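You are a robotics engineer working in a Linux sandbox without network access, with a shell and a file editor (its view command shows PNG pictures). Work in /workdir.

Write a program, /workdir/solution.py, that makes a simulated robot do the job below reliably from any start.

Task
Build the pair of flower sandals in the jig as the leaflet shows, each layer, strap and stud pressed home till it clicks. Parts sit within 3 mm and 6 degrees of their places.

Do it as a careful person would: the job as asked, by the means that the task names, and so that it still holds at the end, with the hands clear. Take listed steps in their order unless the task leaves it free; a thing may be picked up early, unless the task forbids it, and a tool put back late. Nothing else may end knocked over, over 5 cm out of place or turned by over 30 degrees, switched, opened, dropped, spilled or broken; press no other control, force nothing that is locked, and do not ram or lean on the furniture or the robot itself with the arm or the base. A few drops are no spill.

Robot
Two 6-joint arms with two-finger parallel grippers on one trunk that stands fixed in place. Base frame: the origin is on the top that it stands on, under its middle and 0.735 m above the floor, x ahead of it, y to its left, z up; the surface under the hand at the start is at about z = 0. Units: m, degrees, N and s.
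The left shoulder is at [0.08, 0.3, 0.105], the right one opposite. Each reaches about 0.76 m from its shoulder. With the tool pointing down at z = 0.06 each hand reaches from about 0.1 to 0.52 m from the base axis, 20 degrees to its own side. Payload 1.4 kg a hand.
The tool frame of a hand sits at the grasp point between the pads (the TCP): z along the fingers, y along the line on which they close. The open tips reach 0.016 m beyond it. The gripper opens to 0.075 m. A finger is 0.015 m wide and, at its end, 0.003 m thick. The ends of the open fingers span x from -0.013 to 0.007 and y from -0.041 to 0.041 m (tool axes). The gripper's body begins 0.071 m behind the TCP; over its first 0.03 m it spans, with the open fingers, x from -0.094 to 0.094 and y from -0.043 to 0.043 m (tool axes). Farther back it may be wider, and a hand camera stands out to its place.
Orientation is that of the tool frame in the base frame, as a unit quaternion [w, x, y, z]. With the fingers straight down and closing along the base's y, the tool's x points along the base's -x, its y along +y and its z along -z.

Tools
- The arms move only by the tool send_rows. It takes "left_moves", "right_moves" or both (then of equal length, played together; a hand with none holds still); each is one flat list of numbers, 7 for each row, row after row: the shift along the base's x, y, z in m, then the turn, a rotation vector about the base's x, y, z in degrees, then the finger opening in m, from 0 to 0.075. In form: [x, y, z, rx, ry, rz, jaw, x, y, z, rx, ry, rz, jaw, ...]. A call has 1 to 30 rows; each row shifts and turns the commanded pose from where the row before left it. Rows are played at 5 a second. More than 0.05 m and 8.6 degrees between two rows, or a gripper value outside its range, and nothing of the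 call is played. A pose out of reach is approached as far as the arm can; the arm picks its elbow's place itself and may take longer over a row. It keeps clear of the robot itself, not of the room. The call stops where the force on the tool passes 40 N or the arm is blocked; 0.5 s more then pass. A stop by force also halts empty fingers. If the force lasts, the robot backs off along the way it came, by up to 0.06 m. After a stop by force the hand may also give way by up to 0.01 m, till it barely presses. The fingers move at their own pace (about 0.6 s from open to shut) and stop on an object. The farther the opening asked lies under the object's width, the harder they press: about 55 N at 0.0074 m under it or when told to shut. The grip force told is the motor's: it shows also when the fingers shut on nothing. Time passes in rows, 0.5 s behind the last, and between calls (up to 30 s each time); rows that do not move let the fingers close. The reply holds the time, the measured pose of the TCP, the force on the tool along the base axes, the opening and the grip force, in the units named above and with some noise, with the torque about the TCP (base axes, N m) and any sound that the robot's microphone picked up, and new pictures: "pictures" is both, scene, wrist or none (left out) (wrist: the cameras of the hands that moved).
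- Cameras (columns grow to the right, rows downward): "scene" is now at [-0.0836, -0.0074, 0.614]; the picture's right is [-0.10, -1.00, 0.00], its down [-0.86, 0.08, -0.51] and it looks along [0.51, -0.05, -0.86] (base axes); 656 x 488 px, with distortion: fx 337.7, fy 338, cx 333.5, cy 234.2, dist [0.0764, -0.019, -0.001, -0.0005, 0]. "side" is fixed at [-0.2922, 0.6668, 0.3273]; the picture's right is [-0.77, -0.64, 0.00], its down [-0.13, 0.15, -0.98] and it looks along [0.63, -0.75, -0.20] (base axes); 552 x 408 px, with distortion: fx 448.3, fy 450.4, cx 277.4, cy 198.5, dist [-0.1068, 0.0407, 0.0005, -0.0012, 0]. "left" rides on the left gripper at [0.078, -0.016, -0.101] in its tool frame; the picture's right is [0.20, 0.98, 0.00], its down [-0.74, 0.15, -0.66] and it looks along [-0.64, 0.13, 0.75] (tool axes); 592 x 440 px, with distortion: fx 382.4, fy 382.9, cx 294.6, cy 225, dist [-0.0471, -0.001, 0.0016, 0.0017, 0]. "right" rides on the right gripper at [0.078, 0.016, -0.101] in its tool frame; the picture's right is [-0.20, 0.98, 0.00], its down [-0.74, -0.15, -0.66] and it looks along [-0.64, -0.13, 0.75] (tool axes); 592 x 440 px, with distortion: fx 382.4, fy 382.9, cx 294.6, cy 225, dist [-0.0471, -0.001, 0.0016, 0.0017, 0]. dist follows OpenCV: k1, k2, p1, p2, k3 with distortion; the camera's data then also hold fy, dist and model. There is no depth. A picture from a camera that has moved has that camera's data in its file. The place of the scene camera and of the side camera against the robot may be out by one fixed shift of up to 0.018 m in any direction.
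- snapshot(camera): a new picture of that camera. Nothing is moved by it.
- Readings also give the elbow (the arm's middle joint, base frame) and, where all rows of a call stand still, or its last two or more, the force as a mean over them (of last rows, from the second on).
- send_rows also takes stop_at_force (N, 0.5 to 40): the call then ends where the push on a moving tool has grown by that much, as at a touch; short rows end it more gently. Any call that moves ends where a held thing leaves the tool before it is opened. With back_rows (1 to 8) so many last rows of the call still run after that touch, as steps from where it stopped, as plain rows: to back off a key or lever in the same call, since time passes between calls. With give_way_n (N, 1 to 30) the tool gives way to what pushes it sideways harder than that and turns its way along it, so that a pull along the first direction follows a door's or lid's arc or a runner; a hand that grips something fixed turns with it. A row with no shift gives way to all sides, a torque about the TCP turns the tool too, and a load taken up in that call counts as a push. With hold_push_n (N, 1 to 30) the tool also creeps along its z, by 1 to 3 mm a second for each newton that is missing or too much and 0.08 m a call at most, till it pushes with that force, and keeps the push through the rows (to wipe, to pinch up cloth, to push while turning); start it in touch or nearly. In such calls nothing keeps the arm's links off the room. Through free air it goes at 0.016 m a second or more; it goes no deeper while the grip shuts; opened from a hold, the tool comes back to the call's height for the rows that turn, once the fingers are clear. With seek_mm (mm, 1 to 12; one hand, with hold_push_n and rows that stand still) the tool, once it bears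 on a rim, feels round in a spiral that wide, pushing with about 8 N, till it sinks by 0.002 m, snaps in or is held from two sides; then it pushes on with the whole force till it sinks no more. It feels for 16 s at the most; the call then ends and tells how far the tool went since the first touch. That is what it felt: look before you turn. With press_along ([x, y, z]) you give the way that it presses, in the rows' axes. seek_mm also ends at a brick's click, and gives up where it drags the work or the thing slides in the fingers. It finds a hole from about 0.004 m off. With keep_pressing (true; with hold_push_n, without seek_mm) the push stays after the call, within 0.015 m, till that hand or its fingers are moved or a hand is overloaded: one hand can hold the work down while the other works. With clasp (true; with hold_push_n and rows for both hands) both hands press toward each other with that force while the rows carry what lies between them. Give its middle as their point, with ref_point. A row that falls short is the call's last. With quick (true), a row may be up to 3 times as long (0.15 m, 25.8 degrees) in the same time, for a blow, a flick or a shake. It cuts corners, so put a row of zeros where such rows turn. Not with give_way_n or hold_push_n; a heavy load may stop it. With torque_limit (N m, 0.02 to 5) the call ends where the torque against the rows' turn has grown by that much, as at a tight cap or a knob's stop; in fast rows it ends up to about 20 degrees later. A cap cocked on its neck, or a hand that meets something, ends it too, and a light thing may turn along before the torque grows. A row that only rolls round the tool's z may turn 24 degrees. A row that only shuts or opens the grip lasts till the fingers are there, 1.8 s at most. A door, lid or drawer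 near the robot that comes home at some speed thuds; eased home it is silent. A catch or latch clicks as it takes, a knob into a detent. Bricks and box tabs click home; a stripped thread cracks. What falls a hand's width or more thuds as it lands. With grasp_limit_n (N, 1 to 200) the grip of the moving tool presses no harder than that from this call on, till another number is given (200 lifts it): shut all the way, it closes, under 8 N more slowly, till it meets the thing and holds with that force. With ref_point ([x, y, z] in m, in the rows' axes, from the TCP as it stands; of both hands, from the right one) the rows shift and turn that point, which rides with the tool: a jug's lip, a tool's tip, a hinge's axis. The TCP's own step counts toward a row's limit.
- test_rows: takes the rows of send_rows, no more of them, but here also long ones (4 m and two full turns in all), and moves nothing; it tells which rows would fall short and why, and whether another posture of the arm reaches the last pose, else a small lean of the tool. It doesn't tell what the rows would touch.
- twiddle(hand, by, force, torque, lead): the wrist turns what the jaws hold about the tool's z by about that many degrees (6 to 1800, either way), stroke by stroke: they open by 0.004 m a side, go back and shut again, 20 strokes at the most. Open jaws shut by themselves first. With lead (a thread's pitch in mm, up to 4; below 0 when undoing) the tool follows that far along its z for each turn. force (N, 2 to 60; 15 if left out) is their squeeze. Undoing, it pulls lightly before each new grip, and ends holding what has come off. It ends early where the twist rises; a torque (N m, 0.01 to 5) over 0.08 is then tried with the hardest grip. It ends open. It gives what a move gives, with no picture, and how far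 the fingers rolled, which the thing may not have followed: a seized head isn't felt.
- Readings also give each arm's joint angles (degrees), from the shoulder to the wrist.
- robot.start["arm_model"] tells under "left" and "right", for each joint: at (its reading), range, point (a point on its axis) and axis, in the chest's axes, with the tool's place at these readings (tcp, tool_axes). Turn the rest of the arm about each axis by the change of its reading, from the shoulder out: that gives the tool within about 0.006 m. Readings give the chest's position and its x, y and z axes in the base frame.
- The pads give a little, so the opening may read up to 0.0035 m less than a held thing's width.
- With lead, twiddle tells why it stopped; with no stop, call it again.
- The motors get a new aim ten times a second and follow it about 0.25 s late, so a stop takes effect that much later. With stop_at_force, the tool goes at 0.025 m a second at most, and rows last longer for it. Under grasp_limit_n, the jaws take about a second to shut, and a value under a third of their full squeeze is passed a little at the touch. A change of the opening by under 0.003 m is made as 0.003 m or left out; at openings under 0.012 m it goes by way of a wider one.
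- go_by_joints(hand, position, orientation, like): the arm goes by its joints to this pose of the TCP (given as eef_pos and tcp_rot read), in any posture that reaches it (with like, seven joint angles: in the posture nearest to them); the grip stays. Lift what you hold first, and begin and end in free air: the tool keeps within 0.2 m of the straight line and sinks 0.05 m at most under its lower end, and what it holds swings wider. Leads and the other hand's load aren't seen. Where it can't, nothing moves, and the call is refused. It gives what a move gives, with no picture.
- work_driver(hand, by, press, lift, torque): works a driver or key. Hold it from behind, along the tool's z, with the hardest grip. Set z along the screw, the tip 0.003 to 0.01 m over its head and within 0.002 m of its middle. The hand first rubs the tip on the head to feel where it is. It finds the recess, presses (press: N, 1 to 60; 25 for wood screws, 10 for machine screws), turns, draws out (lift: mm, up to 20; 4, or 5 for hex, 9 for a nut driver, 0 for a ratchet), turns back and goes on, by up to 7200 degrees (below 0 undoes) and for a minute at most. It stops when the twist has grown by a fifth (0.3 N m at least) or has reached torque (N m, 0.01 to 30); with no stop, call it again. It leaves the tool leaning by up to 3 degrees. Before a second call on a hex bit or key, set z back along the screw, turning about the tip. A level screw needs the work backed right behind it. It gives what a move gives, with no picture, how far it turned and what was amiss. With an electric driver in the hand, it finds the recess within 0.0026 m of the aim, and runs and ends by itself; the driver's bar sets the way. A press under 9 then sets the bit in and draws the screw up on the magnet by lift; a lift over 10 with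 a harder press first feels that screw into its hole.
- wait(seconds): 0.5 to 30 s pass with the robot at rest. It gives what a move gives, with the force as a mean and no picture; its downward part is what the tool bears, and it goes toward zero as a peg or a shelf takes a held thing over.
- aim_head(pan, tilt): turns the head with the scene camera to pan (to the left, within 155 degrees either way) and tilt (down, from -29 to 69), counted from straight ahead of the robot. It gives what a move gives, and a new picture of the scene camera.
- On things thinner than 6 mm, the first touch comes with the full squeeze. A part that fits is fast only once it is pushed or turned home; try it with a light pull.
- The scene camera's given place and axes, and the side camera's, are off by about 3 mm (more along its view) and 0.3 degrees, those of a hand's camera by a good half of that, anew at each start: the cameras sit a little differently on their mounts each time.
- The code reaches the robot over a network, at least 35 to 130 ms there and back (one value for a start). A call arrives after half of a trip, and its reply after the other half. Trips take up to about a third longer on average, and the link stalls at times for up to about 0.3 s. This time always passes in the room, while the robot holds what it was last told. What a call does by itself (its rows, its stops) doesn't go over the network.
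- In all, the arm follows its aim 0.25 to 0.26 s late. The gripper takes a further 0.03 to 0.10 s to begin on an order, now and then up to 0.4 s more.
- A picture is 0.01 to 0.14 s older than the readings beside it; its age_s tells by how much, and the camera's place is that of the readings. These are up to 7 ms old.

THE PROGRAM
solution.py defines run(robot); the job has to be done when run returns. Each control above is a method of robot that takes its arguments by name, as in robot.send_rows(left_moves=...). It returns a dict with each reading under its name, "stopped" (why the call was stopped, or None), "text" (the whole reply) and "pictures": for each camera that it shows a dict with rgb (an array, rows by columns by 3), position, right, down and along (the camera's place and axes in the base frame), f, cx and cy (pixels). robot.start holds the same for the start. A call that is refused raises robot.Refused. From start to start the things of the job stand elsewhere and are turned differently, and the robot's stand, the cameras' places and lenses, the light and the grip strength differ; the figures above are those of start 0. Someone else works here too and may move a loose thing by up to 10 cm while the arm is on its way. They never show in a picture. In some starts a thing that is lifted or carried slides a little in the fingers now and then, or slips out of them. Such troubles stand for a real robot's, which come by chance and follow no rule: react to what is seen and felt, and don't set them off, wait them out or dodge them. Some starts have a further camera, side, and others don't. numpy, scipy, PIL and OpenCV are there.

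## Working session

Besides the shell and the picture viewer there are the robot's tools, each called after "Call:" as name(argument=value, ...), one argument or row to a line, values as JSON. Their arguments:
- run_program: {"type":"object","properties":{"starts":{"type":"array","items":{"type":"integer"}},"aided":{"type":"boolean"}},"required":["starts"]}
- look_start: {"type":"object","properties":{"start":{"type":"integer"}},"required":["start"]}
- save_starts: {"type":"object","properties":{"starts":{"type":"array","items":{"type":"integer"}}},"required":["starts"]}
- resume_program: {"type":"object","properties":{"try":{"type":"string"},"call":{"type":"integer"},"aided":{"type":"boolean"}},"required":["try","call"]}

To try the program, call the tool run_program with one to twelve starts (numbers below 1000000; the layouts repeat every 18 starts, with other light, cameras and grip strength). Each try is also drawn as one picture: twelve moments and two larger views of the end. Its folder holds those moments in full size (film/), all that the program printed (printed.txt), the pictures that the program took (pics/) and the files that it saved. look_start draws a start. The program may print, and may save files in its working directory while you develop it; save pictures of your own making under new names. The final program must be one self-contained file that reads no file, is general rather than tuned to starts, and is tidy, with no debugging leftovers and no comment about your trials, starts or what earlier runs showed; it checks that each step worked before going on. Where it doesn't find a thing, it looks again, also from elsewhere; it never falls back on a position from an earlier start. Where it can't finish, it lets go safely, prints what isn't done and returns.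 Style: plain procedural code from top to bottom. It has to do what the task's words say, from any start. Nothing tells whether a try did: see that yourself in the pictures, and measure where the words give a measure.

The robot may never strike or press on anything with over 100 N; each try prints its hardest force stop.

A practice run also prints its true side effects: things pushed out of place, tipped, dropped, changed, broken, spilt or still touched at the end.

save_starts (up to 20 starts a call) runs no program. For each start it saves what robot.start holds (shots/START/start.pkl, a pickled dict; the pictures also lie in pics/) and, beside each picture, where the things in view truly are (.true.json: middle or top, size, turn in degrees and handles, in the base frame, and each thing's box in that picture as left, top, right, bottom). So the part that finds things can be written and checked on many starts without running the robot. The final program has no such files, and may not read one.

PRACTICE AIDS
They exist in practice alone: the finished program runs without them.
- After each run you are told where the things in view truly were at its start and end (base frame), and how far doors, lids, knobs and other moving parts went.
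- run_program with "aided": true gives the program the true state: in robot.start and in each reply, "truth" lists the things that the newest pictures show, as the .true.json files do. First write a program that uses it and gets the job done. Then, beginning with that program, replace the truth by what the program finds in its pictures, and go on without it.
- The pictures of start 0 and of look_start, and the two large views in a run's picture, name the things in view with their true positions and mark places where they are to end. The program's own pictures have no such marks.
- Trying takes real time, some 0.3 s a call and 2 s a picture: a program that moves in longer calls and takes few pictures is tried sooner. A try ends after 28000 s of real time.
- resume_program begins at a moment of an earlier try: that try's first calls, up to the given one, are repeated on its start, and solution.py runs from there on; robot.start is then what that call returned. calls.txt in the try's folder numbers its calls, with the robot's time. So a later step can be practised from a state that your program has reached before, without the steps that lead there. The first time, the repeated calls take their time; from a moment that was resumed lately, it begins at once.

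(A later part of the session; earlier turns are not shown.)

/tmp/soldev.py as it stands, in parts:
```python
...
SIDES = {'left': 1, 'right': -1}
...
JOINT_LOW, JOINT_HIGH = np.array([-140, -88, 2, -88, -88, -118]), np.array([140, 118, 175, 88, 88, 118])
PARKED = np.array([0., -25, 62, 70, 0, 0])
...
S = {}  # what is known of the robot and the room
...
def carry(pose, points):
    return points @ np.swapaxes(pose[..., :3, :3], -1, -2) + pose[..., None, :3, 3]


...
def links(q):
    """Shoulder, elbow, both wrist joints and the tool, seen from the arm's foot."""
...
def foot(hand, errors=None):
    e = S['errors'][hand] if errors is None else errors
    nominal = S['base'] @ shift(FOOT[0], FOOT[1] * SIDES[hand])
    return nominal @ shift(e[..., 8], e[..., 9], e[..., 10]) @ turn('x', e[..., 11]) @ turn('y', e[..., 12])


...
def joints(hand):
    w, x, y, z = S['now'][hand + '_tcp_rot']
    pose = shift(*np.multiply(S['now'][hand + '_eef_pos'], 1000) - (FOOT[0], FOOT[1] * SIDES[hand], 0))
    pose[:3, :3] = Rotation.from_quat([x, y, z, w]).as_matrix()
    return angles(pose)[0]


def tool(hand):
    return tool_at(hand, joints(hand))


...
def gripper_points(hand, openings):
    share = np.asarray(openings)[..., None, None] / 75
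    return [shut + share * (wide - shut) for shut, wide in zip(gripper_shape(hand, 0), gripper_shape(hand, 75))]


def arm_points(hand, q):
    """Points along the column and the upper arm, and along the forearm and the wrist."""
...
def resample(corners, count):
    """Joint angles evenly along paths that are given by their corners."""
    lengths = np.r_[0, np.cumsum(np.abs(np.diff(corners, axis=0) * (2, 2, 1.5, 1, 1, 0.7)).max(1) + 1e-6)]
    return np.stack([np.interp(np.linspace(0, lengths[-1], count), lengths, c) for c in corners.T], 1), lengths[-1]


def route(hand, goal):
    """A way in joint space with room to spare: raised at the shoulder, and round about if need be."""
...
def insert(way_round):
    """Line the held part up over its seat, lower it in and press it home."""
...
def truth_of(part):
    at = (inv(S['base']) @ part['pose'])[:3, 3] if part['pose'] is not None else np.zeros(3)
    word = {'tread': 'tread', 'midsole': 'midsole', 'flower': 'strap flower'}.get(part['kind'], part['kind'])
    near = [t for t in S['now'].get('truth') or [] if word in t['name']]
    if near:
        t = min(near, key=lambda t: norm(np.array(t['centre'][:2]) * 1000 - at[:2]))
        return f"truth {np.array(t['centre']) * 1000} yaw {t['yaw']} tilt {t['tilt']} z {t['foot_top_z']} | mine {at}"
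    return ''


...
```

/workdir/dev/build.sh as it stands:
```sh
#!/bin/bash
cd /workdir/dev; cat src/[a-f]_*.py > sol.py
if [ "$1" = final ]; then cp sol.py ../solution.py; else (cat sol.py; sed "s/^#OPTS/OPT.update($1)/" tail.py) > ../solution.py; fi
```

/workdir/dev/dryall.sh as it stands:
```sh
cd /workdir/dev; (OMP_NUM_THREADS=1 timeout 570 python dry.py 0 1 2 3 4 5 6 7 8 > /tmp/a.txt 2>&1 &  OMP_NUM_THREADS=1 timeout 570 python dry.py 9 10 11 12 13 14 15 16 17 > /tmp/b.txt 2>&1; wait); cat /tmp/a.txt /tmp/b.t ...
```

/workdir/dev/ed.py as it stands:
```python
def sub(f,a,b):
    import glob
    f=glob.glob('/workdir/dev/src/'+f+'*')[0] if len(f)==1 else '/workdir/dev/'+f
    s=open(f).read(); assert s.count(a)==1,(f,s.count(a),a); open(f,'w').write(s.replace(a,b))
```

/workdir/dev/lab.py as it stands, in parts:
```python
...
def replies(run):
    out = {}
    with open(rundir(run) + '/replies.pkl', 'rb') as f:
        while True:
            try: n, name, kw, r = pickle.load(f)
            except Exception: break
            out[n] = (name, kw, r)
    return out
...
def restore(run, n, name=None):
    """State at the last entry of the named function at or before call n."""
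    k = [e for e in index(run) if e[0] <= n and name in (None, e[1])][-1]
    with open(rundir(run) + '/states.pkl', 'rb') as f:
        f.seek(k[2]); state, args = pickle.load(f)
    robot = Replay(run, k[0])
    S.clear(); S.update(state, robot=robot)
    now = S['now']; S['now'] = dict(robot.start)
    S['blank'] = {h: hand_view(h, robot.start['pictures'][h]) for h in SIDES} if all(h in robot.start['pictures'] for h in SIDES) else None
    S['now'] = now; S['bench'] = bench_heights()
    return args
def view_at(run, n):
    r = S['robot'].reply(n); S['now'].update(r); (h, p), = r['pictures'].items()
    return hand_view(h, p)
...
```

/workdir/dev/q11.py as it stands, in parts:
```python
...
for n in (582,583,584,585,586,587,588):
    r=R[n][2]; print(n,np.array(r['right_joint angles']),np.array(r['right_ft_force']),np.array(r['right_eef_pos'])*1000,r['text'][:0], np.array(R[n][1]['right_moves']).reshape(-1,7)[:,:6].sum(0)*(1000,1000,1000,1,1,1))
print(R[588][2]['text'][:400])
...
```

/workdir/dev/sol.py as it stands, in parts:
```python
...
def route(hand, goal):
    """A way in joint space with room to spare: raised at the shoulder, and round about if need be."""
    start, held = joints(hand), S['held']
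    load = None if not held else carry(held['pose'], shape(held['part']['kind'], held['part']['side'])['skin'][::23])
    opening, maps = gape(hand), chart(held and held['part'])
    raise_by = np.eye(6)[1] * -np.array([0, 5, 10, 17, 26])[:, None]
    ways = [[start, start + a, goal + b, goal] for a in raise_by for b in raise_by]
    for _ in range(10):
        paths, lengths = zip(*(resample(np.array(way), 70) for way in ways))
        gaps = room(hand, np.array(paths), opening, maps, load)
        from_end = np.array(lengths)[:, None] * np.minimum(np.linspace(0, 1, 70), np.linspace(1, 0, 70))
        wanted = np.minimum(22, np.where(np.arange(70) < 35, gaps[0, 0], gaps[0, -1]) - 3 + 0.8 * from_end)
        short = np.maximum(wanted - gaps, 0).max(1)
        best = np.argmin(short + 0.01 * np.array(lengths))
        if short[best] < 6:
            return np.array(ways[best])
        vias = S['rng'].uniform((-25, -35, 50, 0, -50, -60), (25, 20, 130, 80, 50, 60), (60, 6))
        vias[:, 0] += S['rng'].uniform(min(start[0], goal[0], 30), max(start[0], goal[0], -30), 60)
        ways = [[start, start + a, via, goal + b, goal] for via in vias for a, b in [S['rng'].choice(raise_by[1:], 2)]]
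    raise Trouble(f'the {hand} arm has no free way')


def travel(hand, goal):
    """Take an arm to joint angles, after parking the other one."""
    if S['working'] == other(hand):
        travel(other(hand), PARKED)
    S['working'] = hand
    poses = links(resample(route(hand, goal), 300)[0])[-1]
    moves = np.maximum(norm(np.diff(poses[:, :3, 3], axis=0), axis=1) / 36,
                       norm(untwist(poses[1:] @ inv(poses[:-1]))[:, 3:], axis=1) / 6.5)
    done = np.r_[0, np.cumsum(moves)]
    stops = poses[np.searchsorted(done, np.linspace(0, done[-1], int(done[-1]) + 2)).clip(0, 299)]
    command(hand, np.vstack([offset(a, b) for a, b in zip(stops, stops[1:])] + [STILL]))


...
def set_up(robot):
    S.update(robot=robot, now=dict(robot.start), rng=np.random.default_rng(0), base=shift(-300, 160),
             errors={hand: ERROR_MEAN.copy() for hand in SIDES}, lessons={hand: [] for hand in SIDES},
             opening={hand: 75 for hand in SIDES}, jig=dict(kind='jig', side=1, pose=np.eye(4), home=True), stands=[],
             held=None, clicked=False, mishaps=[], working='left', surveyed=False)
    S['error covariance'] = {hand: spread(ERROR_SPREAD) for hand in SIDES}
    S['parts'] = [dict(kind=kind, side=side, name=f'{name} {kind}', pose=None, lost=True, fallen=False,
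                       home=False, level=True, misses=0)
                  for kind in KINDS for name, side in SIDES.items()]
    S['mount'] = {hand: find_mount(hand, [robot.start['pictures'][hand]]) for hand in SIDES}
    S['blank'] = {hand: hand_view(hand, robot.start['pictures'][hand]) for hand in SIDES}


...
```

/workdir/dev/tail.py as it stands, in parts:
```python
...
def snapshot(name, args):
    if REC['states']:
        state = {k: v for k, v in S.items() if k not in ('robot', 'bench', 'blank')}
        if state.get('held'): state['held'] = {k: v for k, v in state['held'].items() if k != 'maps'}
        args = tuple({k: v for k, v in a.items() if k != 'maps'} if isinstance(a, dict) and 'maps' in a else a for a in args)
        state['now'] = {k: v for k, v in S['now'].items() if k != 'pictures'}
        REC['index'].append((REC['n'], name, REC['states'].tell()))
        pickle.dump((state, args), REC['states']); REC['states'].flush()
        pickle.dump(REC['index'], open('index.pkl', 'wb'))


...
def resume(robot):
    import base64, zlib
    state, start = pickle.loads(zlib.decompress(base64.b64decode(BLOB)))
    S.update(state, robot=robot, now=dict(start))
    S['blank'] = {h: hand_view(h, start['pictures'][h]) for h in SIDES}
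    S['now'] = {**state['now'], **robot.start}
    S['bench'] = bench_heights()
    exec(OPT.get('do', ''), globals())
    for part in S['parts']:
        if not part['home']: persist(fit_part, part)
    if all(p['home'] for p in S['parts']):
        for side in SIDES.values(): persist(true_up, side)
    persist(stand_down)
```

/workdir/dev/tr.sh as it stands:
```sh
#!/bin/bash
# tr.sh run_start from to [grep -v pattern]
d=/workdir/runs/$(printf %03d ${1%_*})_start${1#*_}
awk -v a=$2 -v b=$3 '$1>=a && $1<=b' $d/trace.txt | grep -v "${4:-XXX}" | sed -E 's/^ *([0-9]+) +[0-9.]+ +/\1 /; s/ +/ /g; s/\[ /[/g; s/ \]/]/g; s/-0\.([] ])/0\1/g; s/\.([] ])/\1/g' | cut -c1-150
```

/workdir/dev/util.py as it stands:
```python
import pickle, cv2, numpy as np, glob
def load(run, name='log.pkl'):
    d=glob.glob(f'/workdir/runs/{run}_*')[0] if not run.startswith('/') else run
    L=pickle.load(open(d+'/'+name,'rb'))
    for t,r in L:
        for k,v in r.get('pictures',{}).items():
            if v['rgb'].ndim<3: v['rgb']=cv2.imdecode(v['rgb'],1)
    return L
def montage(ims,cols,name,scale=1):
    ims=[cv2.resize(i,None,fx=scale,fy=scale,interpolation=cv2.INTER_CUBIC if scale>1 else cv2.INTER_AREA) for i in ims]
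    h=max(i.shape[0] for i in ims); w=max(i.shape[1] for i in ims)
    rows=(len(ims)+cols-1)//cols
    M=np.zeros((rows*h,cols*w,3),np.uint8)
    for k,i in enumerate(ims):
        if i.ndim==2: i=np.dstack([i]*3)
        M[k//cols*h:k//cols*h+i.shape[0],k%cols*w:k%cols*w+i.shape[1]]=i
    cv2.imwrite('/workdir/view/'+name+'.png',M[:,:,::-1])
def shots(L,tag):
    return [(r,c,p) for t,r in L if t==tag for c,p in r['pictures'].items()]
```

```bash
cd /workdir/dev && python - <<'E'
from ed import sub
sub('c','''    """A way in joint space with room to spare: raised at the shoulder, and round about if need be."""
    start, held = joints(hand), S['held']''','''    """A way in joint space with room to spare: raised at the shoulder or, if need be, round about or back as it came."""
    start, held, rng = joints(hand), S['held'], S['rng']''')
sub('c','''        vias = S['rng'].uniform((-25, -35, 50, 0, -50, -60), (25, 20, 130, 80, 50, 60), (60, 6))
        vias[:, 0] += S['rng'].uniform(min(start[0], goal[0], 30), max(start[0], goal[0], -30), 60)
        ways = [[start, start + a, via, goal + b, goal] for via in vias for a, b in [S['rng'].choice(raise_by[1:], 2)]]
''','''        vias = rng.uniform((-25, -35, 50, 0, -50, -60), (25, 20, 130, 80, 50, 60), (90, 6))
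        vias[:, 0] += rng.uniform(min(start[0], goal[0], 30), max(start[0], goal[0], -30), 90)
        ends = np.array([start, goal])[:, None] + rng.choice(raise_by, (2, 90))
        ends += rng.normal(0, 9, ends.shape) * rng.integers(2, size=(2, 90, 1))
        ends[0, :15] = rng.choice(S['came'][hand], 15)
        leaving, arriving = ends.clip(JOINT_LOW + 4, JOINT_HIGH - 4)
        ways = [[start, *corners, goal] for corners in zip(leaving, vias, arriving)]
''')
sub('c','''    poses = links(resample(route(hand, goal), 300)[0])[-1]
''','''    S['came'][hand] = resample(route(hand, goal), 300)[0]
    poses = links(S['came'][hand])[-1]
''')
sub('f',"opening={hand: 75 for hand in SIDES}, jig=","opening={hand: 75 for hand in SIDES}, came={hand: [PARKED] for hand in SIDES},\n             jig=")
sub('f',"home=True), stands=[],\n             held=None, clicked=False, mishaps=[], working='left', surveyed=False)","home=True), stands=[], mishaps=[],\n             held=None, clicked=False, working='left', surveyed=False)")
sub('lab.py',"S.clear(); S.update(state, robot=robot)","S.clear(); S.update(came={h: [PARKED] for h in SIDES}); S.update(state, robot=robot)")
sub('tail.py',"if k not in ('robot', 'bench', 'blank')}","if k not in ('robot', 'bench', 'blank', 'came')}")
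sub('tail.py',"S.update(state, robot=robot, now=dict(start))","S.update(state, robot=robot, now=dict(start), came={h: [PARKED] for h in SIDES})")
E
./build.sh && timeout 570 bash dryall.sh 2>&1 | tail -22 | cut -c1-170
```

```text
  1 0 calls 443 pics 161 clock 798 picks 22 cpu 19
  1 1 calls 458 pics 165 clock 813 picks 24 cpu 20
  1 2 calls 496 pics 182 clock 876 picks 27 cpu 23
  1   unseen right instep strap
  1 3 calls 372 pics 141 clock 672 picks 18 cpu 15
  1 4 calls 427 pics 159 clock 742 picks 22 cpu 19
  1 5 calls 483 pics 172 clock 878 picks 25 cpu 22
  1 6 calls 456 pics 165 clock 817 picks 23 cpu 18
  1 7 calls 471 pics 167 clock 855 picks 24 cpu 20
  1 8 calls 447 pics 164 clock 798 picks 23 cpu 19
  1 9 calls 456 pics 165 clock 845 picks 23 cpu 20
  1 10 calls 451 pics 161 clock 792 picks 23 cpu 18
  1 11 calls 450 pics 169 clock 791 picks 24 cpu 19
  1 12 calls 451 pics 164 clock 809 picks 23 cpu 21
  1 13 calls 457 pics 165 clock 834 picks 23 cpu 20
  1 14 calls 441 pics 157 clock 801 picks 22 cpu 19
  1 15 calls 467 pics 171 clock 845 picks 24 cpu 21
  1 16 calls 452 pics 161 clock 812 picks 23 cpu 19
  1 17 calls 468 pics 168 clock 852 picks 24 cpu 20
```

Call:
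run_program(
  starts=[25,30,31,32,33,34],
  aided=true,
)

```text
start 25: the program ran to its end; ended at 1508 s after 893 calls; force stops 2, the hardest at 48 N; side effects: none; picture: runs/023_start25/film.png
truly, at the start (base frame, m): left tread sole middle [0.182, 0.116, 0.007], turned 154.0 degrees; heel cushion middle [0.325, 0.329, 0.007], turned 173.0 degrees; strap flower middle [0.525, 0.227, 0.003], turned 119.0 degrees; right tread sole middle [0.266, -0.201, 0.007], turned -174.0 degrees; heel cushion middle [0.416, -0.105, 0.007], turned 144.0 degrees; strap flower middle [0.492, -0.347, 0.003], turned -59.0 degrees; left midsole middle [0.43, 0.117, 0.009], turned -6.0 degrees; left footbed middle [0.276, 0.229, 0.016], turned 0.0 degrees; left toe strap middle [0.258, 0.313, 0.011], turned -147.0 degrees; left instep strap middle [0.438, 0.249, 0.011], turned -131.0 degrees; flower stud middle [0.481, -0.049, 0.006], turned -153.0 degrees; right midsole middle [0.453, -0.206, 0.009], turned -3.0 degrees; right footbed middle [0.275, -0.297, 0.016], turned 1.0 degrees; right toe strap middle [0.592, -0.369, 0.011], turned -17.0 degrees; right instep strap middle [0.274, -0.407, 0.011], turned -3.0 degrees; flower stud middle [0.451, 0.018, 0.006], turned -74.0 degrees
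truly, at the end (base frame, m): left tread sole middle [0.306, 0.006, 0.021], turned 1.0 degrees; heel cushion middle [0.257, 0.006, 0.036], turned -78.0 degrees; strap flower middle [0.333, 0.006, 0.075], turned 72.0 degrees; right tread sole middle [0.306, -0.084, 0.021], turned 0.0 degrees; heel cushion middle [0.257, -0.084, 0.036], turned 84.0 degrees; strap flower middle [0.333, -0.084, 0.075], turned -1.0 degrees; left midsole middle [0.306, 0.006, 0.031], turned 0.0 degrees; left footbed middle [0.306, 0.006, 0.039], turned 0.0 degrees; left toe strap middle [0.333, 0.006, 0.06], turned 0.0 degrees; left instep strap middle [0.29, 0.009, 0.059], turned 0.0 degrees; flower stud middle [0.333, -0.084, 0.084], turned -125.0 degrees; right midsole middle [0.306, -0.084, 0.031], turned 0.0 degrees; right footbed middle [0.306, -0.084, 0.039], turned 0.0 degrees; right toe strap middle [0.333, -0.084, 0.06], turned -1.0 degrees; right instep strap middle [0.29, -0.087, 0.059], turned 0.0 degrees; flower stud middle [0.333, 0.006, 0.084], turned -61.0 degrees
the right arm did not get there: stopped in row 2 (right hand): the force on the tool passed its limit at 46 N (the readings are from after the stop); the commanded pose is now the measured one
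the right arm did not get there: stopped in row 3 (right hand): the force on the tool passed its limit at 48 N (the readings are from after the stop); the commanded pose is now the measured one
the left footbed is not where it was
the left flower is not where it was
the left flower needs another grasp
Both sandals are built.

start 30: the program ran to its end; ended at 1227 s after 790 calls; force stops 0; side effects: none; picture: runs/023_start30/film.png
truly, at the start (base frame, m): left tread sole middle [0.285, 0.03, 0.007], turned 0.0 degrees; heel cushion middle [0.485, -0.039, 0.007], turned 76.0 degrees; strap flower middle [0.46, -0.204, 0.003], turned -92.0 degrees; right tread sole middle [0.279, -0.31, 0.007], turned 0.0 degrees; heel cushion middle [0.478, -0.119, 0.007], turned -19.0 degrees; strap flower middle [0.133, -0.05, 0.003], turned -67.0 degrees; left midsole middle [0.458, 0.042, 0.009], turned 2.0 degrees; left footbed middle [0.331, 0.145, 0.016], turned 0.0 degrees; left toe strap middle [0.481, 0.14, 0.011], turned 2.0 degrees; left instep strap middle [0.378, 0.224, 0.011], turned -11.0 degrees; flower stud middle [0.442, 0.2, 0.006], turned 38.0 degrees; right midsole middle [0.455, -0.306, 0.009], turned -1.0 degrees; right footbed middle [0.188, -0.422, 0.016], turned -4.0 degrees; right toe strap middle [0.635, -0.437, 0.011], turned 120.0 degrees; right instep strap middle [0.388, -0.537, 0.011], turned 111.0 degrees; flower stud middle [0.457, -0.367, 0.006], turned 108.0 degrees
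truly, at the end (base frame, m): left tread sole middle [0.305, -0.095, 0.021], turned 0.0 degrees; heel cushion middle [0.258, -0.188, 0.036], turned 146.0 degrees; strap flower middle [0.333, -0.187, 0.075], turned -146.0 degrees; right tread sole middle [0.306, -0.187, 0.021], turned 0.0 degrees; heel cushion middle [0.257, -0.096, 0.036], turned -139.0 degrees; strap flower middle [0.333, -0.095, 0.075], turned -144.0 degrees; left midsole middle [0.305, -0.095, 0.031], turned 0.0 degrees; left footbed middle [0.305, -0.095, 0.039], turned 0.0 degrees; left toe strap middle [0.333, -0.095, 0.06], turned -1.0 degrees; left instep strap middle [0.29, -0.092, 0.059], turned 0.0 degrees; flower stud middle [0.333, -0.095, 0.084], turned 69.0 degrees; right midsole middle [0.306, -0.187, 0.031], turned 0.0 degrees; right footbed middle [0.306, -0.187, 0.039], turned 0.0 degrees; right toe strap middle [0.333, -0.187, 0.06], turned 0.0 degrees; right instep strap middle [0.29, -0.189, 0.059], turned 0.0 degrees; flower stud middle [0.333, -0.187, 0.084], turned -75.0 degrees
the right tread is not where it was
the left instep strap is not where it was
the right arm did not get there: stopped in row 2 (right hand): the arm was blocked; the commanded pose is now the measured one
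the right arm did not get there: stopped in row 2 (right hand): the arm was blocked; the commanded pose is now the measured one
the right arm did not get there: stopped in row 2 (right hand): the arm was blocked (forearm on something outside); the commanded pose is now the measured one
the right arm did not get there: stopped in row 3 (right hand): the arm was blocked (forearm on something outside); the commanded pose is now the measured one
Both sandals are built.

start 31: the program ran to its end; ended at 1700 s after 961 calls; force stops 0; side effects: none; picture: runs/023_start31/film.png
truly, at the start (base frame, m): left tread sole middle [0.282, 0.122, 0.007], turned -4.0 degrees; heel cushion middle [0.489, 0.026, 0.007], turned -62.0 degrees; strap flower middle [0.454, -0.079, 0.003], turned 101.0 degrees; right tread sole middle [0.281, -0.209, 0.007], turned 2.0 degrees; heel cushion middle [0.171, 0.03, 0.007], turned -117.0 degrees; strap flower middle [0.466, -0.42, 0.003], turned 72.0 degrees; left midsole middle [0.465, 0.13, 0.009], turned 0.0 degrees; left footbed middle [0.28, 0.261, 0.016], turned -4.0 degrees; left toe strap middle [0.572, 0.245, 0.011], turned 25.0 degrees; left instep strap middle [0.475, 0.205, 0.011], turned -45.0 degrees; flower stud middle [0.492, 0.066, 0.006], turned -105.0 degrees; right midsole middle [0.461, -0.207, 0.009], turned -3.0 degrees; right footbed middle [0.313, -0.337, 0.016], turned -28.0 degrees; right toe strap middle [0.556, -0.322, 0.011], turned -122.0 degrees; right instep strap middle [0.447, -0.29, 0.011], turned -98.0 degrees; flower stud middle [0.498, -0.373, 0.006], turned -52.0 degrees
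truly, at the end (base frame, m): left tread sole middle [0.306, 0.005, 0.021], turned 0.0 degrees; heel cushion middle [0.258, 0.005, 0.036], turned -47.0 degrees; strap flower middle [0.332, -0.085, 0.075], turned 72.0 degrees; right tread sole middle [0.305, -0.086, 0.021], turned 1.0 degrees; heel cushion middle [0.257, -0.088, 0.036], turned -59.0 degrees; strap flower middle [0.333, 0.005, 0.075], turned -146.0 degrees; left midsole middle [0.306, 0.005, 0.031], turned 0.0 degrees; left footbed middle [0.306, 0.005, 0.039], turned -1.0 degrees; left toe strap middle [0.334, 0.005, 0.06], turned -1.0 degrees; left instep strap middle [0.291, 0.008, 0.059], turned -1.0 degrees; flower stud middle [0.334, 0.005, 0.084], turned -128.0 degrees; right midsole middle [0.305, -0.086, 0.031], turned 1.0 degrees; right footbed middle [0.305, -0.086, 0.039], turned 2.0 degrees; right toe strap middle [0.333, -0.085, 0.06], turned 1.0 degrees; right instep strap middle [0.29, -0.089, 0.059], turned 2.0 degrees; flower stud middle [0.333, -0.085, 0.084], turned 1.0 degrees
the left cushion does not go in
the left footbed slipped out of the fingers
the left toe strap slipped out of the fingers
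Both sandals are built.

start 32: the program ran to its end; ended at 1178 s after 714 calls; force stops 0; side effects: none; picture: runs/023_start32/film.png
truly, at the start (base frame, m): left tread sole middle [0.168, 0.067, 0.007], turned -137.0 degrees; heel cushion middle [0.2, 0.338, 0.007], turned 174.0 degrees; strap flower middle [0.459, -0.128, 0.003], turned 136.0 degrees; right tread sole middle [0.196, -0.169, 0.007], turned -33.0 degrees; heel cushion middle [0.468, -0.276, 0.007], turned -85.0 degrees; strap flower middle [0.564, -0.343, 0.003], turned 80.0 degrees; left midsole middle [0.43, 0.113, 0.009], turned -5.0 degrees; left footbed middle [0.239, 0.233, 0.016], turned 3.0 degrees; left toe strap middle [0.436, 0.23, 0.011], turned 176.0 degrees; left instep strap middle [0.569, 0.223, 0.011], turned -120.0 degrees; flower stud middle [0.45, -0.011, 0.006], turned 170.0 degrees; right midsole middle [0.444, -0.203, 0.009], turned 0.0 degrees; right footbed middle [0.212, -0.327, 0.016], turned 24.0 degrees; right toe strap middle [0.49, -0.364, 0.011], turned -156.0 degrees; right instep strap middle [0.412, -0.384, 0.011], turned 36.0 degrees; flower stud middle [0.327, -0.165, 0.006], turned 59.0 degrees
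truly, at the end (base frame, m): left tread sole middle [0.306, 0.006, 0.021], turned 0.0 degrees; heel cushion middle [0.258, 0.007, 0.036], turned 101.0 degrees; strap flower middle [0.332, -0.087, 0.075], turned -2.0 degrees; right tread sole middle [0.305, -0.086, 0.021], turned -1.0 degrees; heel cushion middle [0.256, -0.085, 0.036], turned 125.0 degrees; strap flower middle [0.333, 0.005, 0.075], turned 144.0 degrees; left midsole middle [0.306, 0.006, 0.031], turned -1.0 degrees; left footbed middle [0.306, 0.006, 0.039], turned -1.0 degrees; left toe strap middle [0.334, 0.005, 0.06], turned -1.0 degrees; left instep strap middle [0.291, 0.009, 0.059], turned -1.0 degrees; flower stud middle [0.334, 0.005, 0.084], turned 153.0 degrees; right midsole middle [0.305, -0.086, 0.031], turned -1.0 degrees; right footbed middle [0.305, -0.086, 0.039], turned -1.0 degrees; right toe strap middle [0.332, -0.086, 0.06], turned -2.0 degrees; right instep strap middle [0.289, -0.088, 0.059], turned -2.0 degrees; flower stud middle [0.332, -0.086, 0.084], turned 39.0 degrees
the right cushion is not where it was
Both sandals are built.

start 33: the program ran to its end; ended at 1433 s after 875 calls; force stops 0; side effects: none; picture: runs/023_start33/film.png
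truly, at the start (base frame, m): left tread sole middle [0.162, -0.006, 0.007], turned -179.0 degrees; heel cushion middle [0.492, 0.181, 0.007], turned -15.0 degrees; strap flower middle [0.49, -0.073, 0.003], turned -91.0 degrees; right tread sole middle [0.241, -0.323, 0.007], turned -2.0 degrees; heel cushion middle [0.149, -0.133, 0.007], turned 77.0 degrees; strap flower middle [0.448, -0.509, 0.003], turned -11.0 degrees; left midsole middle [0.433, 0.051, 0.009], turned 8.0 degrees; left footbed middle [0.172, 0.151, 0.016], turned -15.0 degrees; left toe strap middle [0.41, 0.199, 0.011], turned 174.0 degrees; left instep strap middle [0.548, 0.177, 0.011], turned 76.0 degrees; flower stud middle [0.417, 0.129, 0.006], turned 0.0 degrees; right midsole middle [0.436, -0.323, 0.009], turned 10.0 degrees; right footbed middle [0.267, -0.454, 0.016], turned -7.0 degrees; right toe strap middle [0.434, -0.228, 0.011], turned 39.0 degrees; right instep strap middle [0.56, -0.428, 0.011], turned 179.0 degrees; flower stud middle [0.532, -0.487, 0.006], turned 135.0 degrees
truly, at the end (base frame, m): left tread sole middle [0.305, -0.094, 0.021], turned -1.0 degrees; heel cushion middle [0.258, -0.185, 0.036], turned -45.0 degrees; strap flower middle [0.332, -0.096, 0.075], turned -146.0 degrees; right tread sole middle [0.306, -0.186, 0.021], turned 0.0 degrees; heel cushion middle [0.257, -0.094, 0.036], turned -136.0 degrees; strap flower middle [0.334, -0.186, 0.075], turned -73.0 degrees; left midsole middle [0.305, -0.094, 0.031], turned -1.0 degrees; left footbed middle [0.305, -0.094, 0.039], turned -1.0 degrees; left toe strap middle [0.333, -0.095, 0.06], turned -1.0 degrees; left instep strap middle [0.29, -0.092, 0.059], turned -1.0 degrees; flower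 stud middle [0.333, -0.095, 0.084], turned -62.0 degrees; right midsole middle [0.306, -0.186, 0.031], turned 0.0 degrees; right footbed middle [0.306, -0.186, 0.039], turned 0.0 degrees; right toe strap middle [0.334, -0.186, 0.06], turned -1.0 degrees; right instep strap middle [0.291, -0.188, 0.059], turned -1.0 degrees; flower stud middle [0.334, -0.186, 0.084], turned -153.0 degrees
the right footbed is not where it was
the right instep strap is not where it was
Both sandals are built.

start 34: the program ran to its end; ended at 1226 s after 751 calls; force stops 0; side effects: none; picture: runs/023_start34/film.png
truly, at the start (base frame, m): left tread sole middle [0.213, 0.118, 0.007], turned 9.0 degrees; heel cushion middle [0.148, -0.005, 0.007], turned 173.0 degrees; strap flower middle [0.388, -0.287, 0.003], turned 154.0 degrees; right tread sole middle [0.218, -0.208, 0.007], turned 175.0 degrees; heel cushion middle [0.35, -0.223, 0.007], turned -69.0 degrees; strap flower middle [0.419, -0.075, 0.003], turned -54.0 degrees; left midsole middle [0.439, 0.118, 0.009], turned -2.0 degrees; left footbed middle [0.352, 0.246, 0.016], turned -21.0 degrees; left toe strap middle [0.482, 0.302, 0.011], turned -15.0 degrees; left instep strap middle [0.535, 0.216, 0.011], turned 161.0 degrees; flower stud middle [0.466, -0.085, 0.006], turned 24.0 degrees; right midsole middle [0.465, -0.21, 0.009], turned 0.0 degrees; right footbed middle [0.245, -0.311, 0.016], turned -3.0 degrees; right toe strap middle [0.483, -0.298, 0.011], turned 27.0 degrees; right instep strap middle [0.557, -0.391, 0.011], turned 96.0 degrees; flower stud middle [0.434, 0.051, 0.006], turned 113.0 degrees
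truly, at the end (base frame, m): left tread sole middle [0.306, 0.007, 0.021], turned 0.0 degrees; heel cushion middle [0.259, 0.007, 0.036], turned 66.0 degrees; strap flower middle [0.334, -0.085, 0.075], turned 144.0 degrees; right tread sole middle [0.306, -0.086, 0.021], turned 1.0 degrees; heel cushion middle [0.257, -0.086, 0.036], turned -115.0 degrees; strap flower middle [0.334, 0.006, 0.075], turned -71.0 degrees; left midsole middle [0.306, 0.007, 0.031], turned 0.0 degrees; left footbed middle [0.306, 0.007, 0.039], turned -1.0 degrees; left toe strap middle [0.334, 0.006, 0.06], turned -1.0 degrees; left instep strap middle [0.291, 0.009, 0.059], turned -1.0 degrees; flower stud middle [0.334, -0.086, 0.084], turned -124.0 degrees; right midsole middle [0.306, -0.086, 0.031], turned 1.0 degrees; right footbed middle [0.306, -0.086, 0.039], turned 0.0 degrees; right toe strap middle [0.334, -0.086, 0.06], turned 0.0 degrees; right instep strap middle [0.291, -0.089, 0.059], turned 0.0 degrees; flower stud middle [0.334, 0.006, 0.084], turned 158.0 degrees
the right flower is not where it was
Both sandals are built.
```

```bash
cd /workdir/dev; for r in 23_25 23_30; do d=../runs/023_start${r#*_}; n=$(grep "!! stopped" $d/trace.txt | head -1 | awk '{print $1}'); echo "== $r"; ./tr.sh $r $((n-7)) $((n+12)) "fit \|guess\|fingers" | cut -c1-125 | tail -26; done
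```

```text
== 23_25
159 go [-0.2 0.4 1 -0.1 0.1 0] z 48.7 F [-2.3 -0.7 -1.4]
160 deliver
160 put_down [-37.2 -194.6 0.8 0 0 -56.1] [-37.2 -194.6 0 0 0 -56.1]
161 travel right [31.8 -8.8 130.8 61.2 -0.7 -91.9] 0.0s
162 go [0.8 0.8 -2.6 0.2 0.1 0.2] z 25.6 F [-0.9 1.7 6]
165 !! stopped in row 2 (right hand): the force on the tool passed its limit at 46 N (the readings are from after the stop); 
165 TROUBLE go the right arm did not get there: stopped in row 2 (right hand): the force on the tool passed its limit at 46 N
165 back_off
166 go [0.9 -0.2 4.3 0.1 -0.3 0] z 48.2 F [-1.3 1.6 -2.6]
166 fit_part right tread
166 deliver
166 put_down [-38.7 -162.3 1 0 0 -174.7] [-38.7 -162.3 0 0 0 -174.7]
167 travel right [21.5 -0.1 122.4 51.8 0.7 16.8] 0.0s
168 go [0.2 0.1 -1.2 0.1 0.2 0] z 23.8 F [-0.6 0.6 1.1]
171 go [1.1 1 -1.4 0.1 -0.2 -0.1] z 14.4 F [-2.5 0.3 21.2]
174 go [-0.3 1.1 -0.3 0.4 -0.1 0.2] z 52.5 F [0.1 0.3 -1.8]
174 plan right tread right grip [-16.5 -3 17 0 0 180] seating True 0.8s
174 pick right tread right grip [-16.5 -3 17 0 0 180] seating True
175 travel right [21 7.6 113.6 61.2 -0.6 15.4] 0.0s
176 go [-0.5 -0.1 -0.5 -0.1 0 0] z 52.0 F [-2.7 -1.2 -0.5]
177 located [-39.9 -162.3 0.1 0.1 0 -173.5] truth [265 -202 7] yaw -173.0 tilt 0 z [0.0, 0.014] | mine [257.6 -199.8 0]
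== 23_30
565 travel right [-49.9 -1.6 131.8 26.8 -40.9 -66.8] 0.0s
566 go [-0.6 -0.9 -0.9 0.2 0 -0.1] z 56.3 F [-3.7 9.4 3.5]
567 located [35.4 -357 9 10 -91.2 26] truth [326 -500 11] yaw 118.0 tilt 91 z [-0.007, 0.028] | mine [340.4 -502 10.8]
568 !! stopped in row 2 (right hand): the arm was blocked; the commanded pose is now the measured one None 
568 TROUBLE go the right arm did not get there: stopped in row 2 (right hand): the arm was blocked; the commanded pose is now
568 back_off
570 !! stopped in row 3 (right hand): the arm was blocked; the commanded pose is now the measured one None 
571 go [6.8 -13.3 9 -3.1 -2.6 -0.6] z 79.2 F [3 6.4 -2.9]
571 fit_part right instep strap
571 plan right instep strap right grip [14.3 0 11.7 0 41 0] seating False 0.8s
571 pick right instep strap right grip [14.3 0 11.7 0 41 0] seating False
573 !! stopped in row 2 (right hand): the arm was blocked; the commanded pose is now the measured one None 
573 TROUBLE travel the right arm did not get there: stopped in row 2 (right hand): the arm was blocked; the commanded pose is
573 back_off
574 fit_part right instep strap
574 plan right instep strap right grip [14.3 0 11.7 0 41 0] seating False 0.7s
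574 pick right instep strap right grip [14.3 0 11.7 0 41 0] seating False
576 !! stopped in row 2 (right hand): the arm was blocked (forearm on something outside); the commanded pose is now the measu
576 TROUBLE travel the right arm did not get there: stopped in row 2 (right hand): the arm was blocked (forearm on something 
576 back_off
577 fit_part right instep strap
577 plan right instep strap right grip [14.3 0 11.7 0 41 0] seating False 0.8s
577 pick right instep strap right grip [14.3 0 11.7 0 41 0] seating False
579 !! stopped in row 3 (right hand): the arm was blocked (forearm on something outside); the commanded pose is now the measu
579 TROUBLE travel the right arm did not get there: stopped in row 3 (right hand): the arm was blocked (forearm on something 
579 back_off
```

```bash
cd /workdir/dev && ./tr.sh 23_25 148 166 "fingers" | cut -c1-125 | tail -22;  ./tr.sh 23_25 178 200 "fit \|fingers" | grep -B3 -A1 '!!' | cut -c1-125; cat > /tmp/c.py <<'E'
import sys; sys.path.insert(0,'/workdir/dev')
from lab import *
for run,ns in (('23_30',(565,566,568,570,573,576,579,583)),):
    restore(run,ns[0]); R=S['robot'].R
    for n in ns:
        S['now'].update(R[n][2]); h=S['working']; q=joints(h); up,fore=arm_points(h,q); L=foot(h)@links(q)[2]; E=foot(h)@links(q)[1]
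        print(n,q,'F',S['now'][h+'_ft_force'],'wrist',L[:3,3],'ext',fore[5],'dir',E[:3,2].round(2).tolist(),'palm',fore[6], 'body',carry(tool(h),gripper_points(h,60)[1])[:,1].min().round())
print(S['base'][:3,3])
E
python /tmp/c.py
```

```text
160 fit tread 1 q=0.83 n=86 [-0.6 0.7 -0.2 0.8 0.1 -0.6]
160 fit tread 1 q=0.79 n=87 [-0.9 0.5 0.4 0.2 -0.3 -0.6]
160 fit tread 1 q=0.77 n=84 [-1 0.4 0.9 -0.7 -0.8 -0.7]
160 fit tread 1 q=0.59 n=81 [-0.3 0.4 0.6 -1 -1.1 -0.4]
160 fit tread 1 q=0.57 n=81 [0.8 0.2 0.5 -1.8 -1.9 -0.5]
160 fit tread 1 q=0.35 n=81 [0.7 0.7 0.3 -1.4 -1.3 -0.1]
160 fit tread 1 q=0.44 n=79 [1.1 0.5 0.2 -1.2 -1.4 0.9]
160 fit tread 1 q=0.38 n=79 [1.1 0.6 0.2 -0.9 -1.2 1.5]
160 fit tread 1 q=0.83 n=86 [-0.5 0.7 -0.2 0.8 0.1 -0.6]
160 deliver
160 put_down [-37.2 -194.6 0.8 0 0 -56.1] [-37.2 -194.6 0 0 0 -56.1]
161 travel right [31.8 -8.8 130.8 61.2 -0.7 -91.9] 0.0s
162 go [0.8 0.8 -2.6 0.2 0.1 0.2] z 25.6 F [-0.9 1.7 6]
163 fit tread 1 q=0.40 n=98 [-0.6 0.3 0.7 0.1 6.4 -0.6]
163 fit tread 1 q=0.73 n=93 [0.8 0.8 -2.4 1.1 8.3 -1]
165 !! stopped in row 2 (right hand): the force on the tool passed its limit at 46 N (the readings are from after the stop); 
165 TROUBLE go the right arm did not get there: stopped in row 2 (right hand): the force on the tool passed its limit at 46 N
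165 back_off
166 go [0.9 -0.2 4.3 0.1 -0.3 0] z 48.2 F [-1.3 1.6 -2.6]
166 fit_part right tread
166 deliver
166 put_down [-38.7 -162.3 1 0 0 -174.7] [-38.7 -162.3 0 0 0 -174.7]
184 put_down [37.3 -257.7 0.8 0 0 -99.2] [37.3 -257.7 0 0 0 -99.2]
185 travel right [20.2 15.9 108.4 64 14.9 -57.2] 0.0s
188 go [0.2 5 -3.3 1.5 -0.2 -0.4] z 28.1 F [2.8 5.7 23.2]
190 !! stopped in row 3 (right hand): the force on the tool passed its limit at 48 N (the readings are from after the stop); 
190 TROUBLE go the right arm did not get there: stopped in row 3 (right hand): the force on the tool passed its limit at 48 N
565 [-49.6  -2.3 131.8  27.  -40.9 -66.4] F [-1.6, 3.5, 1.6] wrist [-110.9 -345.4  260.8] ext [ -90.7 -369.   235.5] dir [0.5, -0.59, -0.63] palm [ -91.4 -368.2  193.1] body -430.0
566 [-49.7  -1.8 131.8  26.9 -40.8 -66.7] F [-3.7, 9.4, 3.5] wrist [-110.4 -346.8  258.8] ext [ -90.5 -370.3  233.3] dir [0.5, -0.59, -0.64] palm [ -91.3 -369.3  190.9] body -431.0
568 [-49.6  -1.8 132.2  25.9 -40.6 -66.5] F [-0.7, 4.2, 2.0] wrist [-110.3 -346.   257.4] ext [ -90.4 -369.3  231.7] dir [0.5, -0.58, -0.64] palm [ -90.7 -368.9  189.8] body -431.0
570 [-50.5  -3.7 130.2  34.8 -41.9 -68.2] F [0.6, 0.8, 0.4] wrist [-114.6 -347.3  272.3] ext [ -94.1 -372.2  248.7] dir [0.51, -0.62, -0.59] palm [ -99.2 -365.9  202.4] body -422.0
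573 [-51.   -4.2 130.5  34.7 -41.6 -68.5] F [0.7, -0.2, 0.7] wrist [-117.5 -347.   273.1] ext [ -97.1 -372.2  249.6] dir [0.51, -0.63, -0.59] palm [-102.1 -366.   203.2] body -423.0
576 [-50.5  -3.6 131.4  31.7 -41.  -67.7] F [1.5, -0.5, 0.1] wrist [-115.7 -345.8  267.1] ext [ -95.5 -370.2  242.7] dir [0.5, -0.61, -0.61] palm [ -98.9 -366.   197.9] body -425.0
579 [-50.3  -4.1 131.8  27.3 -40.7 -67.3] F [-0.6, 1.7, -0.2] wrist [-116.3 -343.7  267.3] ext [ -96.  -368.2  243. ] dir [0.51, -0.61, -0.61] palm [ -96.1 -368.   200.4] body -433.0
583 [-52.   -6.6 128.3  38.2 -41.6 -70.2] F [2.3, 7.3, -0.6] wrist [-122.9 -346.3  290.9] ext [-101.9 -373.2  270.1] dir [0.53, -0.67, -0.52] palm [-107.  -366.6  221.6] body -427.0
[-305.  145.    0.]
```

```bash
cd /workdir/dev && ls ../runs/023_start30/film ../runs/023_start30/pics | head -20 | paste -sd' '; awk '$1==566||$1==576' ../runs/023_start30/calls.txt; cat > /tmp/c.py <<'E'
import sys; sys.path.insert(0,'/workdir/dev')
from lab import *
run='23_30'
restore(run,565); R=S['robot'].R
for n in (566,568,576,579): print(n,R[n][2]['right_joint angles'],R[n][2]['right_elbow'],R[n][2]['right_eef_pos'],R[n][2]['right_moment'],R[n][2]['text'][:0])
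print(S['errors']['right'])
st=S['robot'].start
ims=[st['pictures'][c]['rgb'] for c in st['pictures'] if c in('scene','side')]
v=view_at(run,567); ims.append(v['rgb'].clip(0,255).astype(np.uint8))
montage([cv2.resize(i,(640,476)) for i in ims],3,'a',1)
E
python /tmp/c.py
```

```text
../runs/023_start30/film: 00_0s.png 01_32s.png 02_78s.png 03_135s.png 04_219s.png 05_300s.png 06_412s.png 07_562s.png 08_730s.png 09_896s.png 10_1051s.png 11_1227s.png  ../runs/023_start30/pics: 000_left.json 000_left.png 000_right.json 000_right.png 000_scene.json
566 905.5 s send_rows
576 919.0 s send_rows
566 [-49.7, -1.9, 0.0, 131.8, 26.9, 49.2, -66.7] [0.067, -0.3089, 0.3691] [0.3205, -0.4866, 0.0425] [0.01, 0.01, 0.02] 
568 [-49.5, -1.8, 0.0, 132.1, 26.0, 49.5, -66.5] [0.068, -0.3091, 0.369] [0.3216, -0.4875, 0.0416] [-0.01, 0.07, 0.0] 
576 [-50.5, -3.6, 0.0, 131.4, 31.8, 49.0, -67.8] [0.0619, -0.3028, 0.3692] [0.3095, -0.4796, 0.048] [0.03, -0.02, -0.01] 
579 [-50.3, -4.1, 0.0, 131.8, 27.3, 49.3, -67.2] [0.0609, -0.3009, 0.3682] [0.3189, -0.4903, 0.0534] [-0.02, -0.02, 0.02] 
[ -0.9   0.2  -0.8  -3.4  -3.8  -0.6   0.2   0.4 -18.1 -11.4  -0.1  -0.2  -0.3  -0.4   0.6   0.5   0.    0.1]
```

View /workdir/view/a.png

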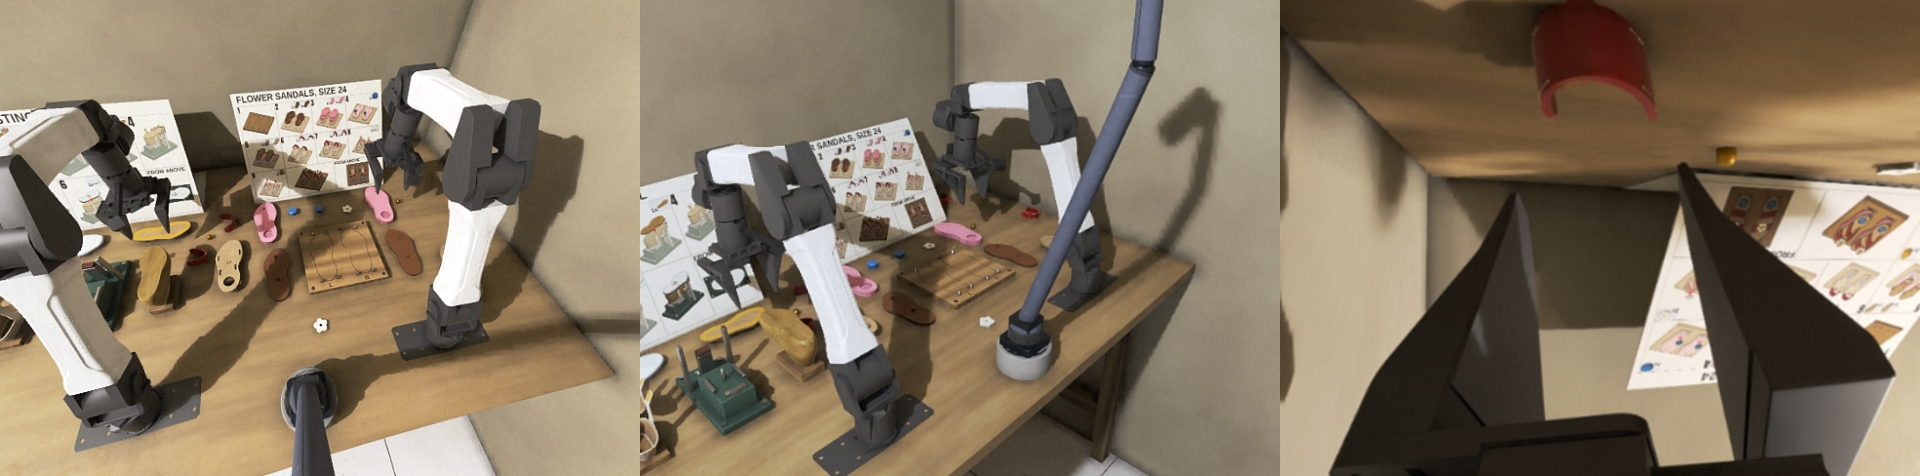

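```bash
cd /workdir/dev && ./tr.sh 23_25 178 200 "fingers" | grep -v "q=0.[0-9]* n=[0-9]* .*XX" | awk '!($1==184 && $2=="fit")' | cut -c1-125 | head -30; cat > /tmp/c.py <<'E'
import sys; sys.path.insert(0,'/workdir/dev')
from lab import *
run='23_25'
R=replies(run)
for n in list(range(159,172))+list(range(183,192)):
    r=R[n][2]; print(n,r['right_eef_pos'][2],r['right_ft_force'][2],r['right_grip_width'],[(t['centre'][2],t['tilt'],t['foot_top_z']) for t in r.get('truth') or [] if 'right tread' in t['name']] if r['pictures'] else '',end=' | ')
E
python /tmp/c.py
```

```text
178 go [-0.2 0.6 -0.4 -0.1 0.1 0.3] z 31.1 F [0.1 -0.3 1.2]
179 fit tread 1 q=0.78 n=105 [0.1 0 0.1 0 -0.2 0]
179 located [-39.7 -162.3 0.1 0.3 0 -173.5] truth [265 -202 7] yaw -173.0 tilt 0 z [0.0, 0.014] | mine [257.8 -199.8 0]
180 go [0.1 0.3 -0.4 -0.1 -0.1 0] z 20.1 F [-0.2 -0.6 -0.3]
181 go [0.2 -0.5 0.2 -0.1 -0.1 -0.2] z 17.1 F [0.1 -0.3 -0.1]
183 go [-0.4 -1.3 1.3 -0.1 0.3 -0.2] z 48.6 F [2.3 0.5 -0.4]
184 deliver
184 put_down [37.3 -257.7 0.8 0 0 -99.2] [37.3 -257.7 0 0 0 -99.2]
185 travel right [20.2 15.9 108.4 64 14.9 -57.2] 0.0s
188 go [0.2 5 -3.3 1.5 -0.2 -0.4] z 28.1 F [2.8 5.7 23.2]
189 fit tread 1 q=0.82 n=83 [-0.2 0.2 -1.5 0.3 6.1 0.3]
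190 !! stopped in row 3 (right hand): the force on the tool passed its limit at 48 N (the readings are from after the stop); 
190 TROUBLE go the right arm did not get there: stopped in row 3 (right hand): the force on the tool passed its limit at 48 N
190 back_off
192 go [0.8 -1.4 0.7 -0.7 -0.1 0.4] z 58.2 F [1.5 -0.1 -1]
192 fit_part right tread
192 deliver
192 put_down [84.3 -282.9 0.8 0 0 73.7] [84.3 -282.9 0 0 0 73.7]
194 travel right [-18.8 18.5 103.2 63.8 -9.7 89.5] 0.0s
195 go [0.2 -0.1 0.1 0 -0.1 0.1] z 27.2 F [0.8 0.1 -1.1]
196 fit tread 1 q=0.48 n=83 [1.5 0.7 1.4 0.1 6.8 1.2]
196 fit tread 1 q=0.76 n=88 [-0.1 -0.2 -3.3 -1.5 13.9 0.1]
197 go [-0.8 0.1 -0.3 -0.3 0.3 0.2] z 17.8 F [0.5 0.4 -0.1]
200 go [-0.6 0.2 -0.8 0 -0.2 0.1] z 54.2 F [-0.8 0.6 -0.4]
200 plan right tread right grip [-13.5 -3 17 0 0 0] seating True 0.8s
200 pick right tread right grip [-13.5 -3 17 0 0 0] seating True
159 0.0488 -1.4 0.0464  | 160 0.0488 -0.4 0.0464 [(0.038, 0, [0.031, 0.045])] | 161 0.0471 -0.5 0.0464  | 162 0.0273 6.0 0.0462  | 163 0.0273 4.9 0.0462 [(0.021, 8, [0.004, 0.038])] | 164 0.0195 28.7 0.0462  | 165 0.0225 16.0 0.0462  | 166 0.0431 -2.6 0.0462  | 167 0.0456 -1.1 0.0462  | 168 0.0245 1.1 0.0462  | 169 0.0245 0.4 0.0462 [(0.02, 8, [0.001, 0.039])] | 170 0.0144 14.8 0.0462  | 171 0.0139 21.2 0.0462  | 183 0.0484 -0.4 0.0462  | 184 0.0486 -1.6 0.0462 [(0.032, 15, [0.005, 0.059])] | 185 0.0518 -0.4 0.0462  | 186 0.0362 15.2 0.0462  | 187 0.0335 21.2 0.0462  | 188 0.0324 23.2 0.0462  | 189 0.0323 24.1 0.0462 [(0.027, 8, [0.009, 0.046])] | 190 0.0338 10.8 0.0462  | 191 0.0523 -0.5 0.0462  | 
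```

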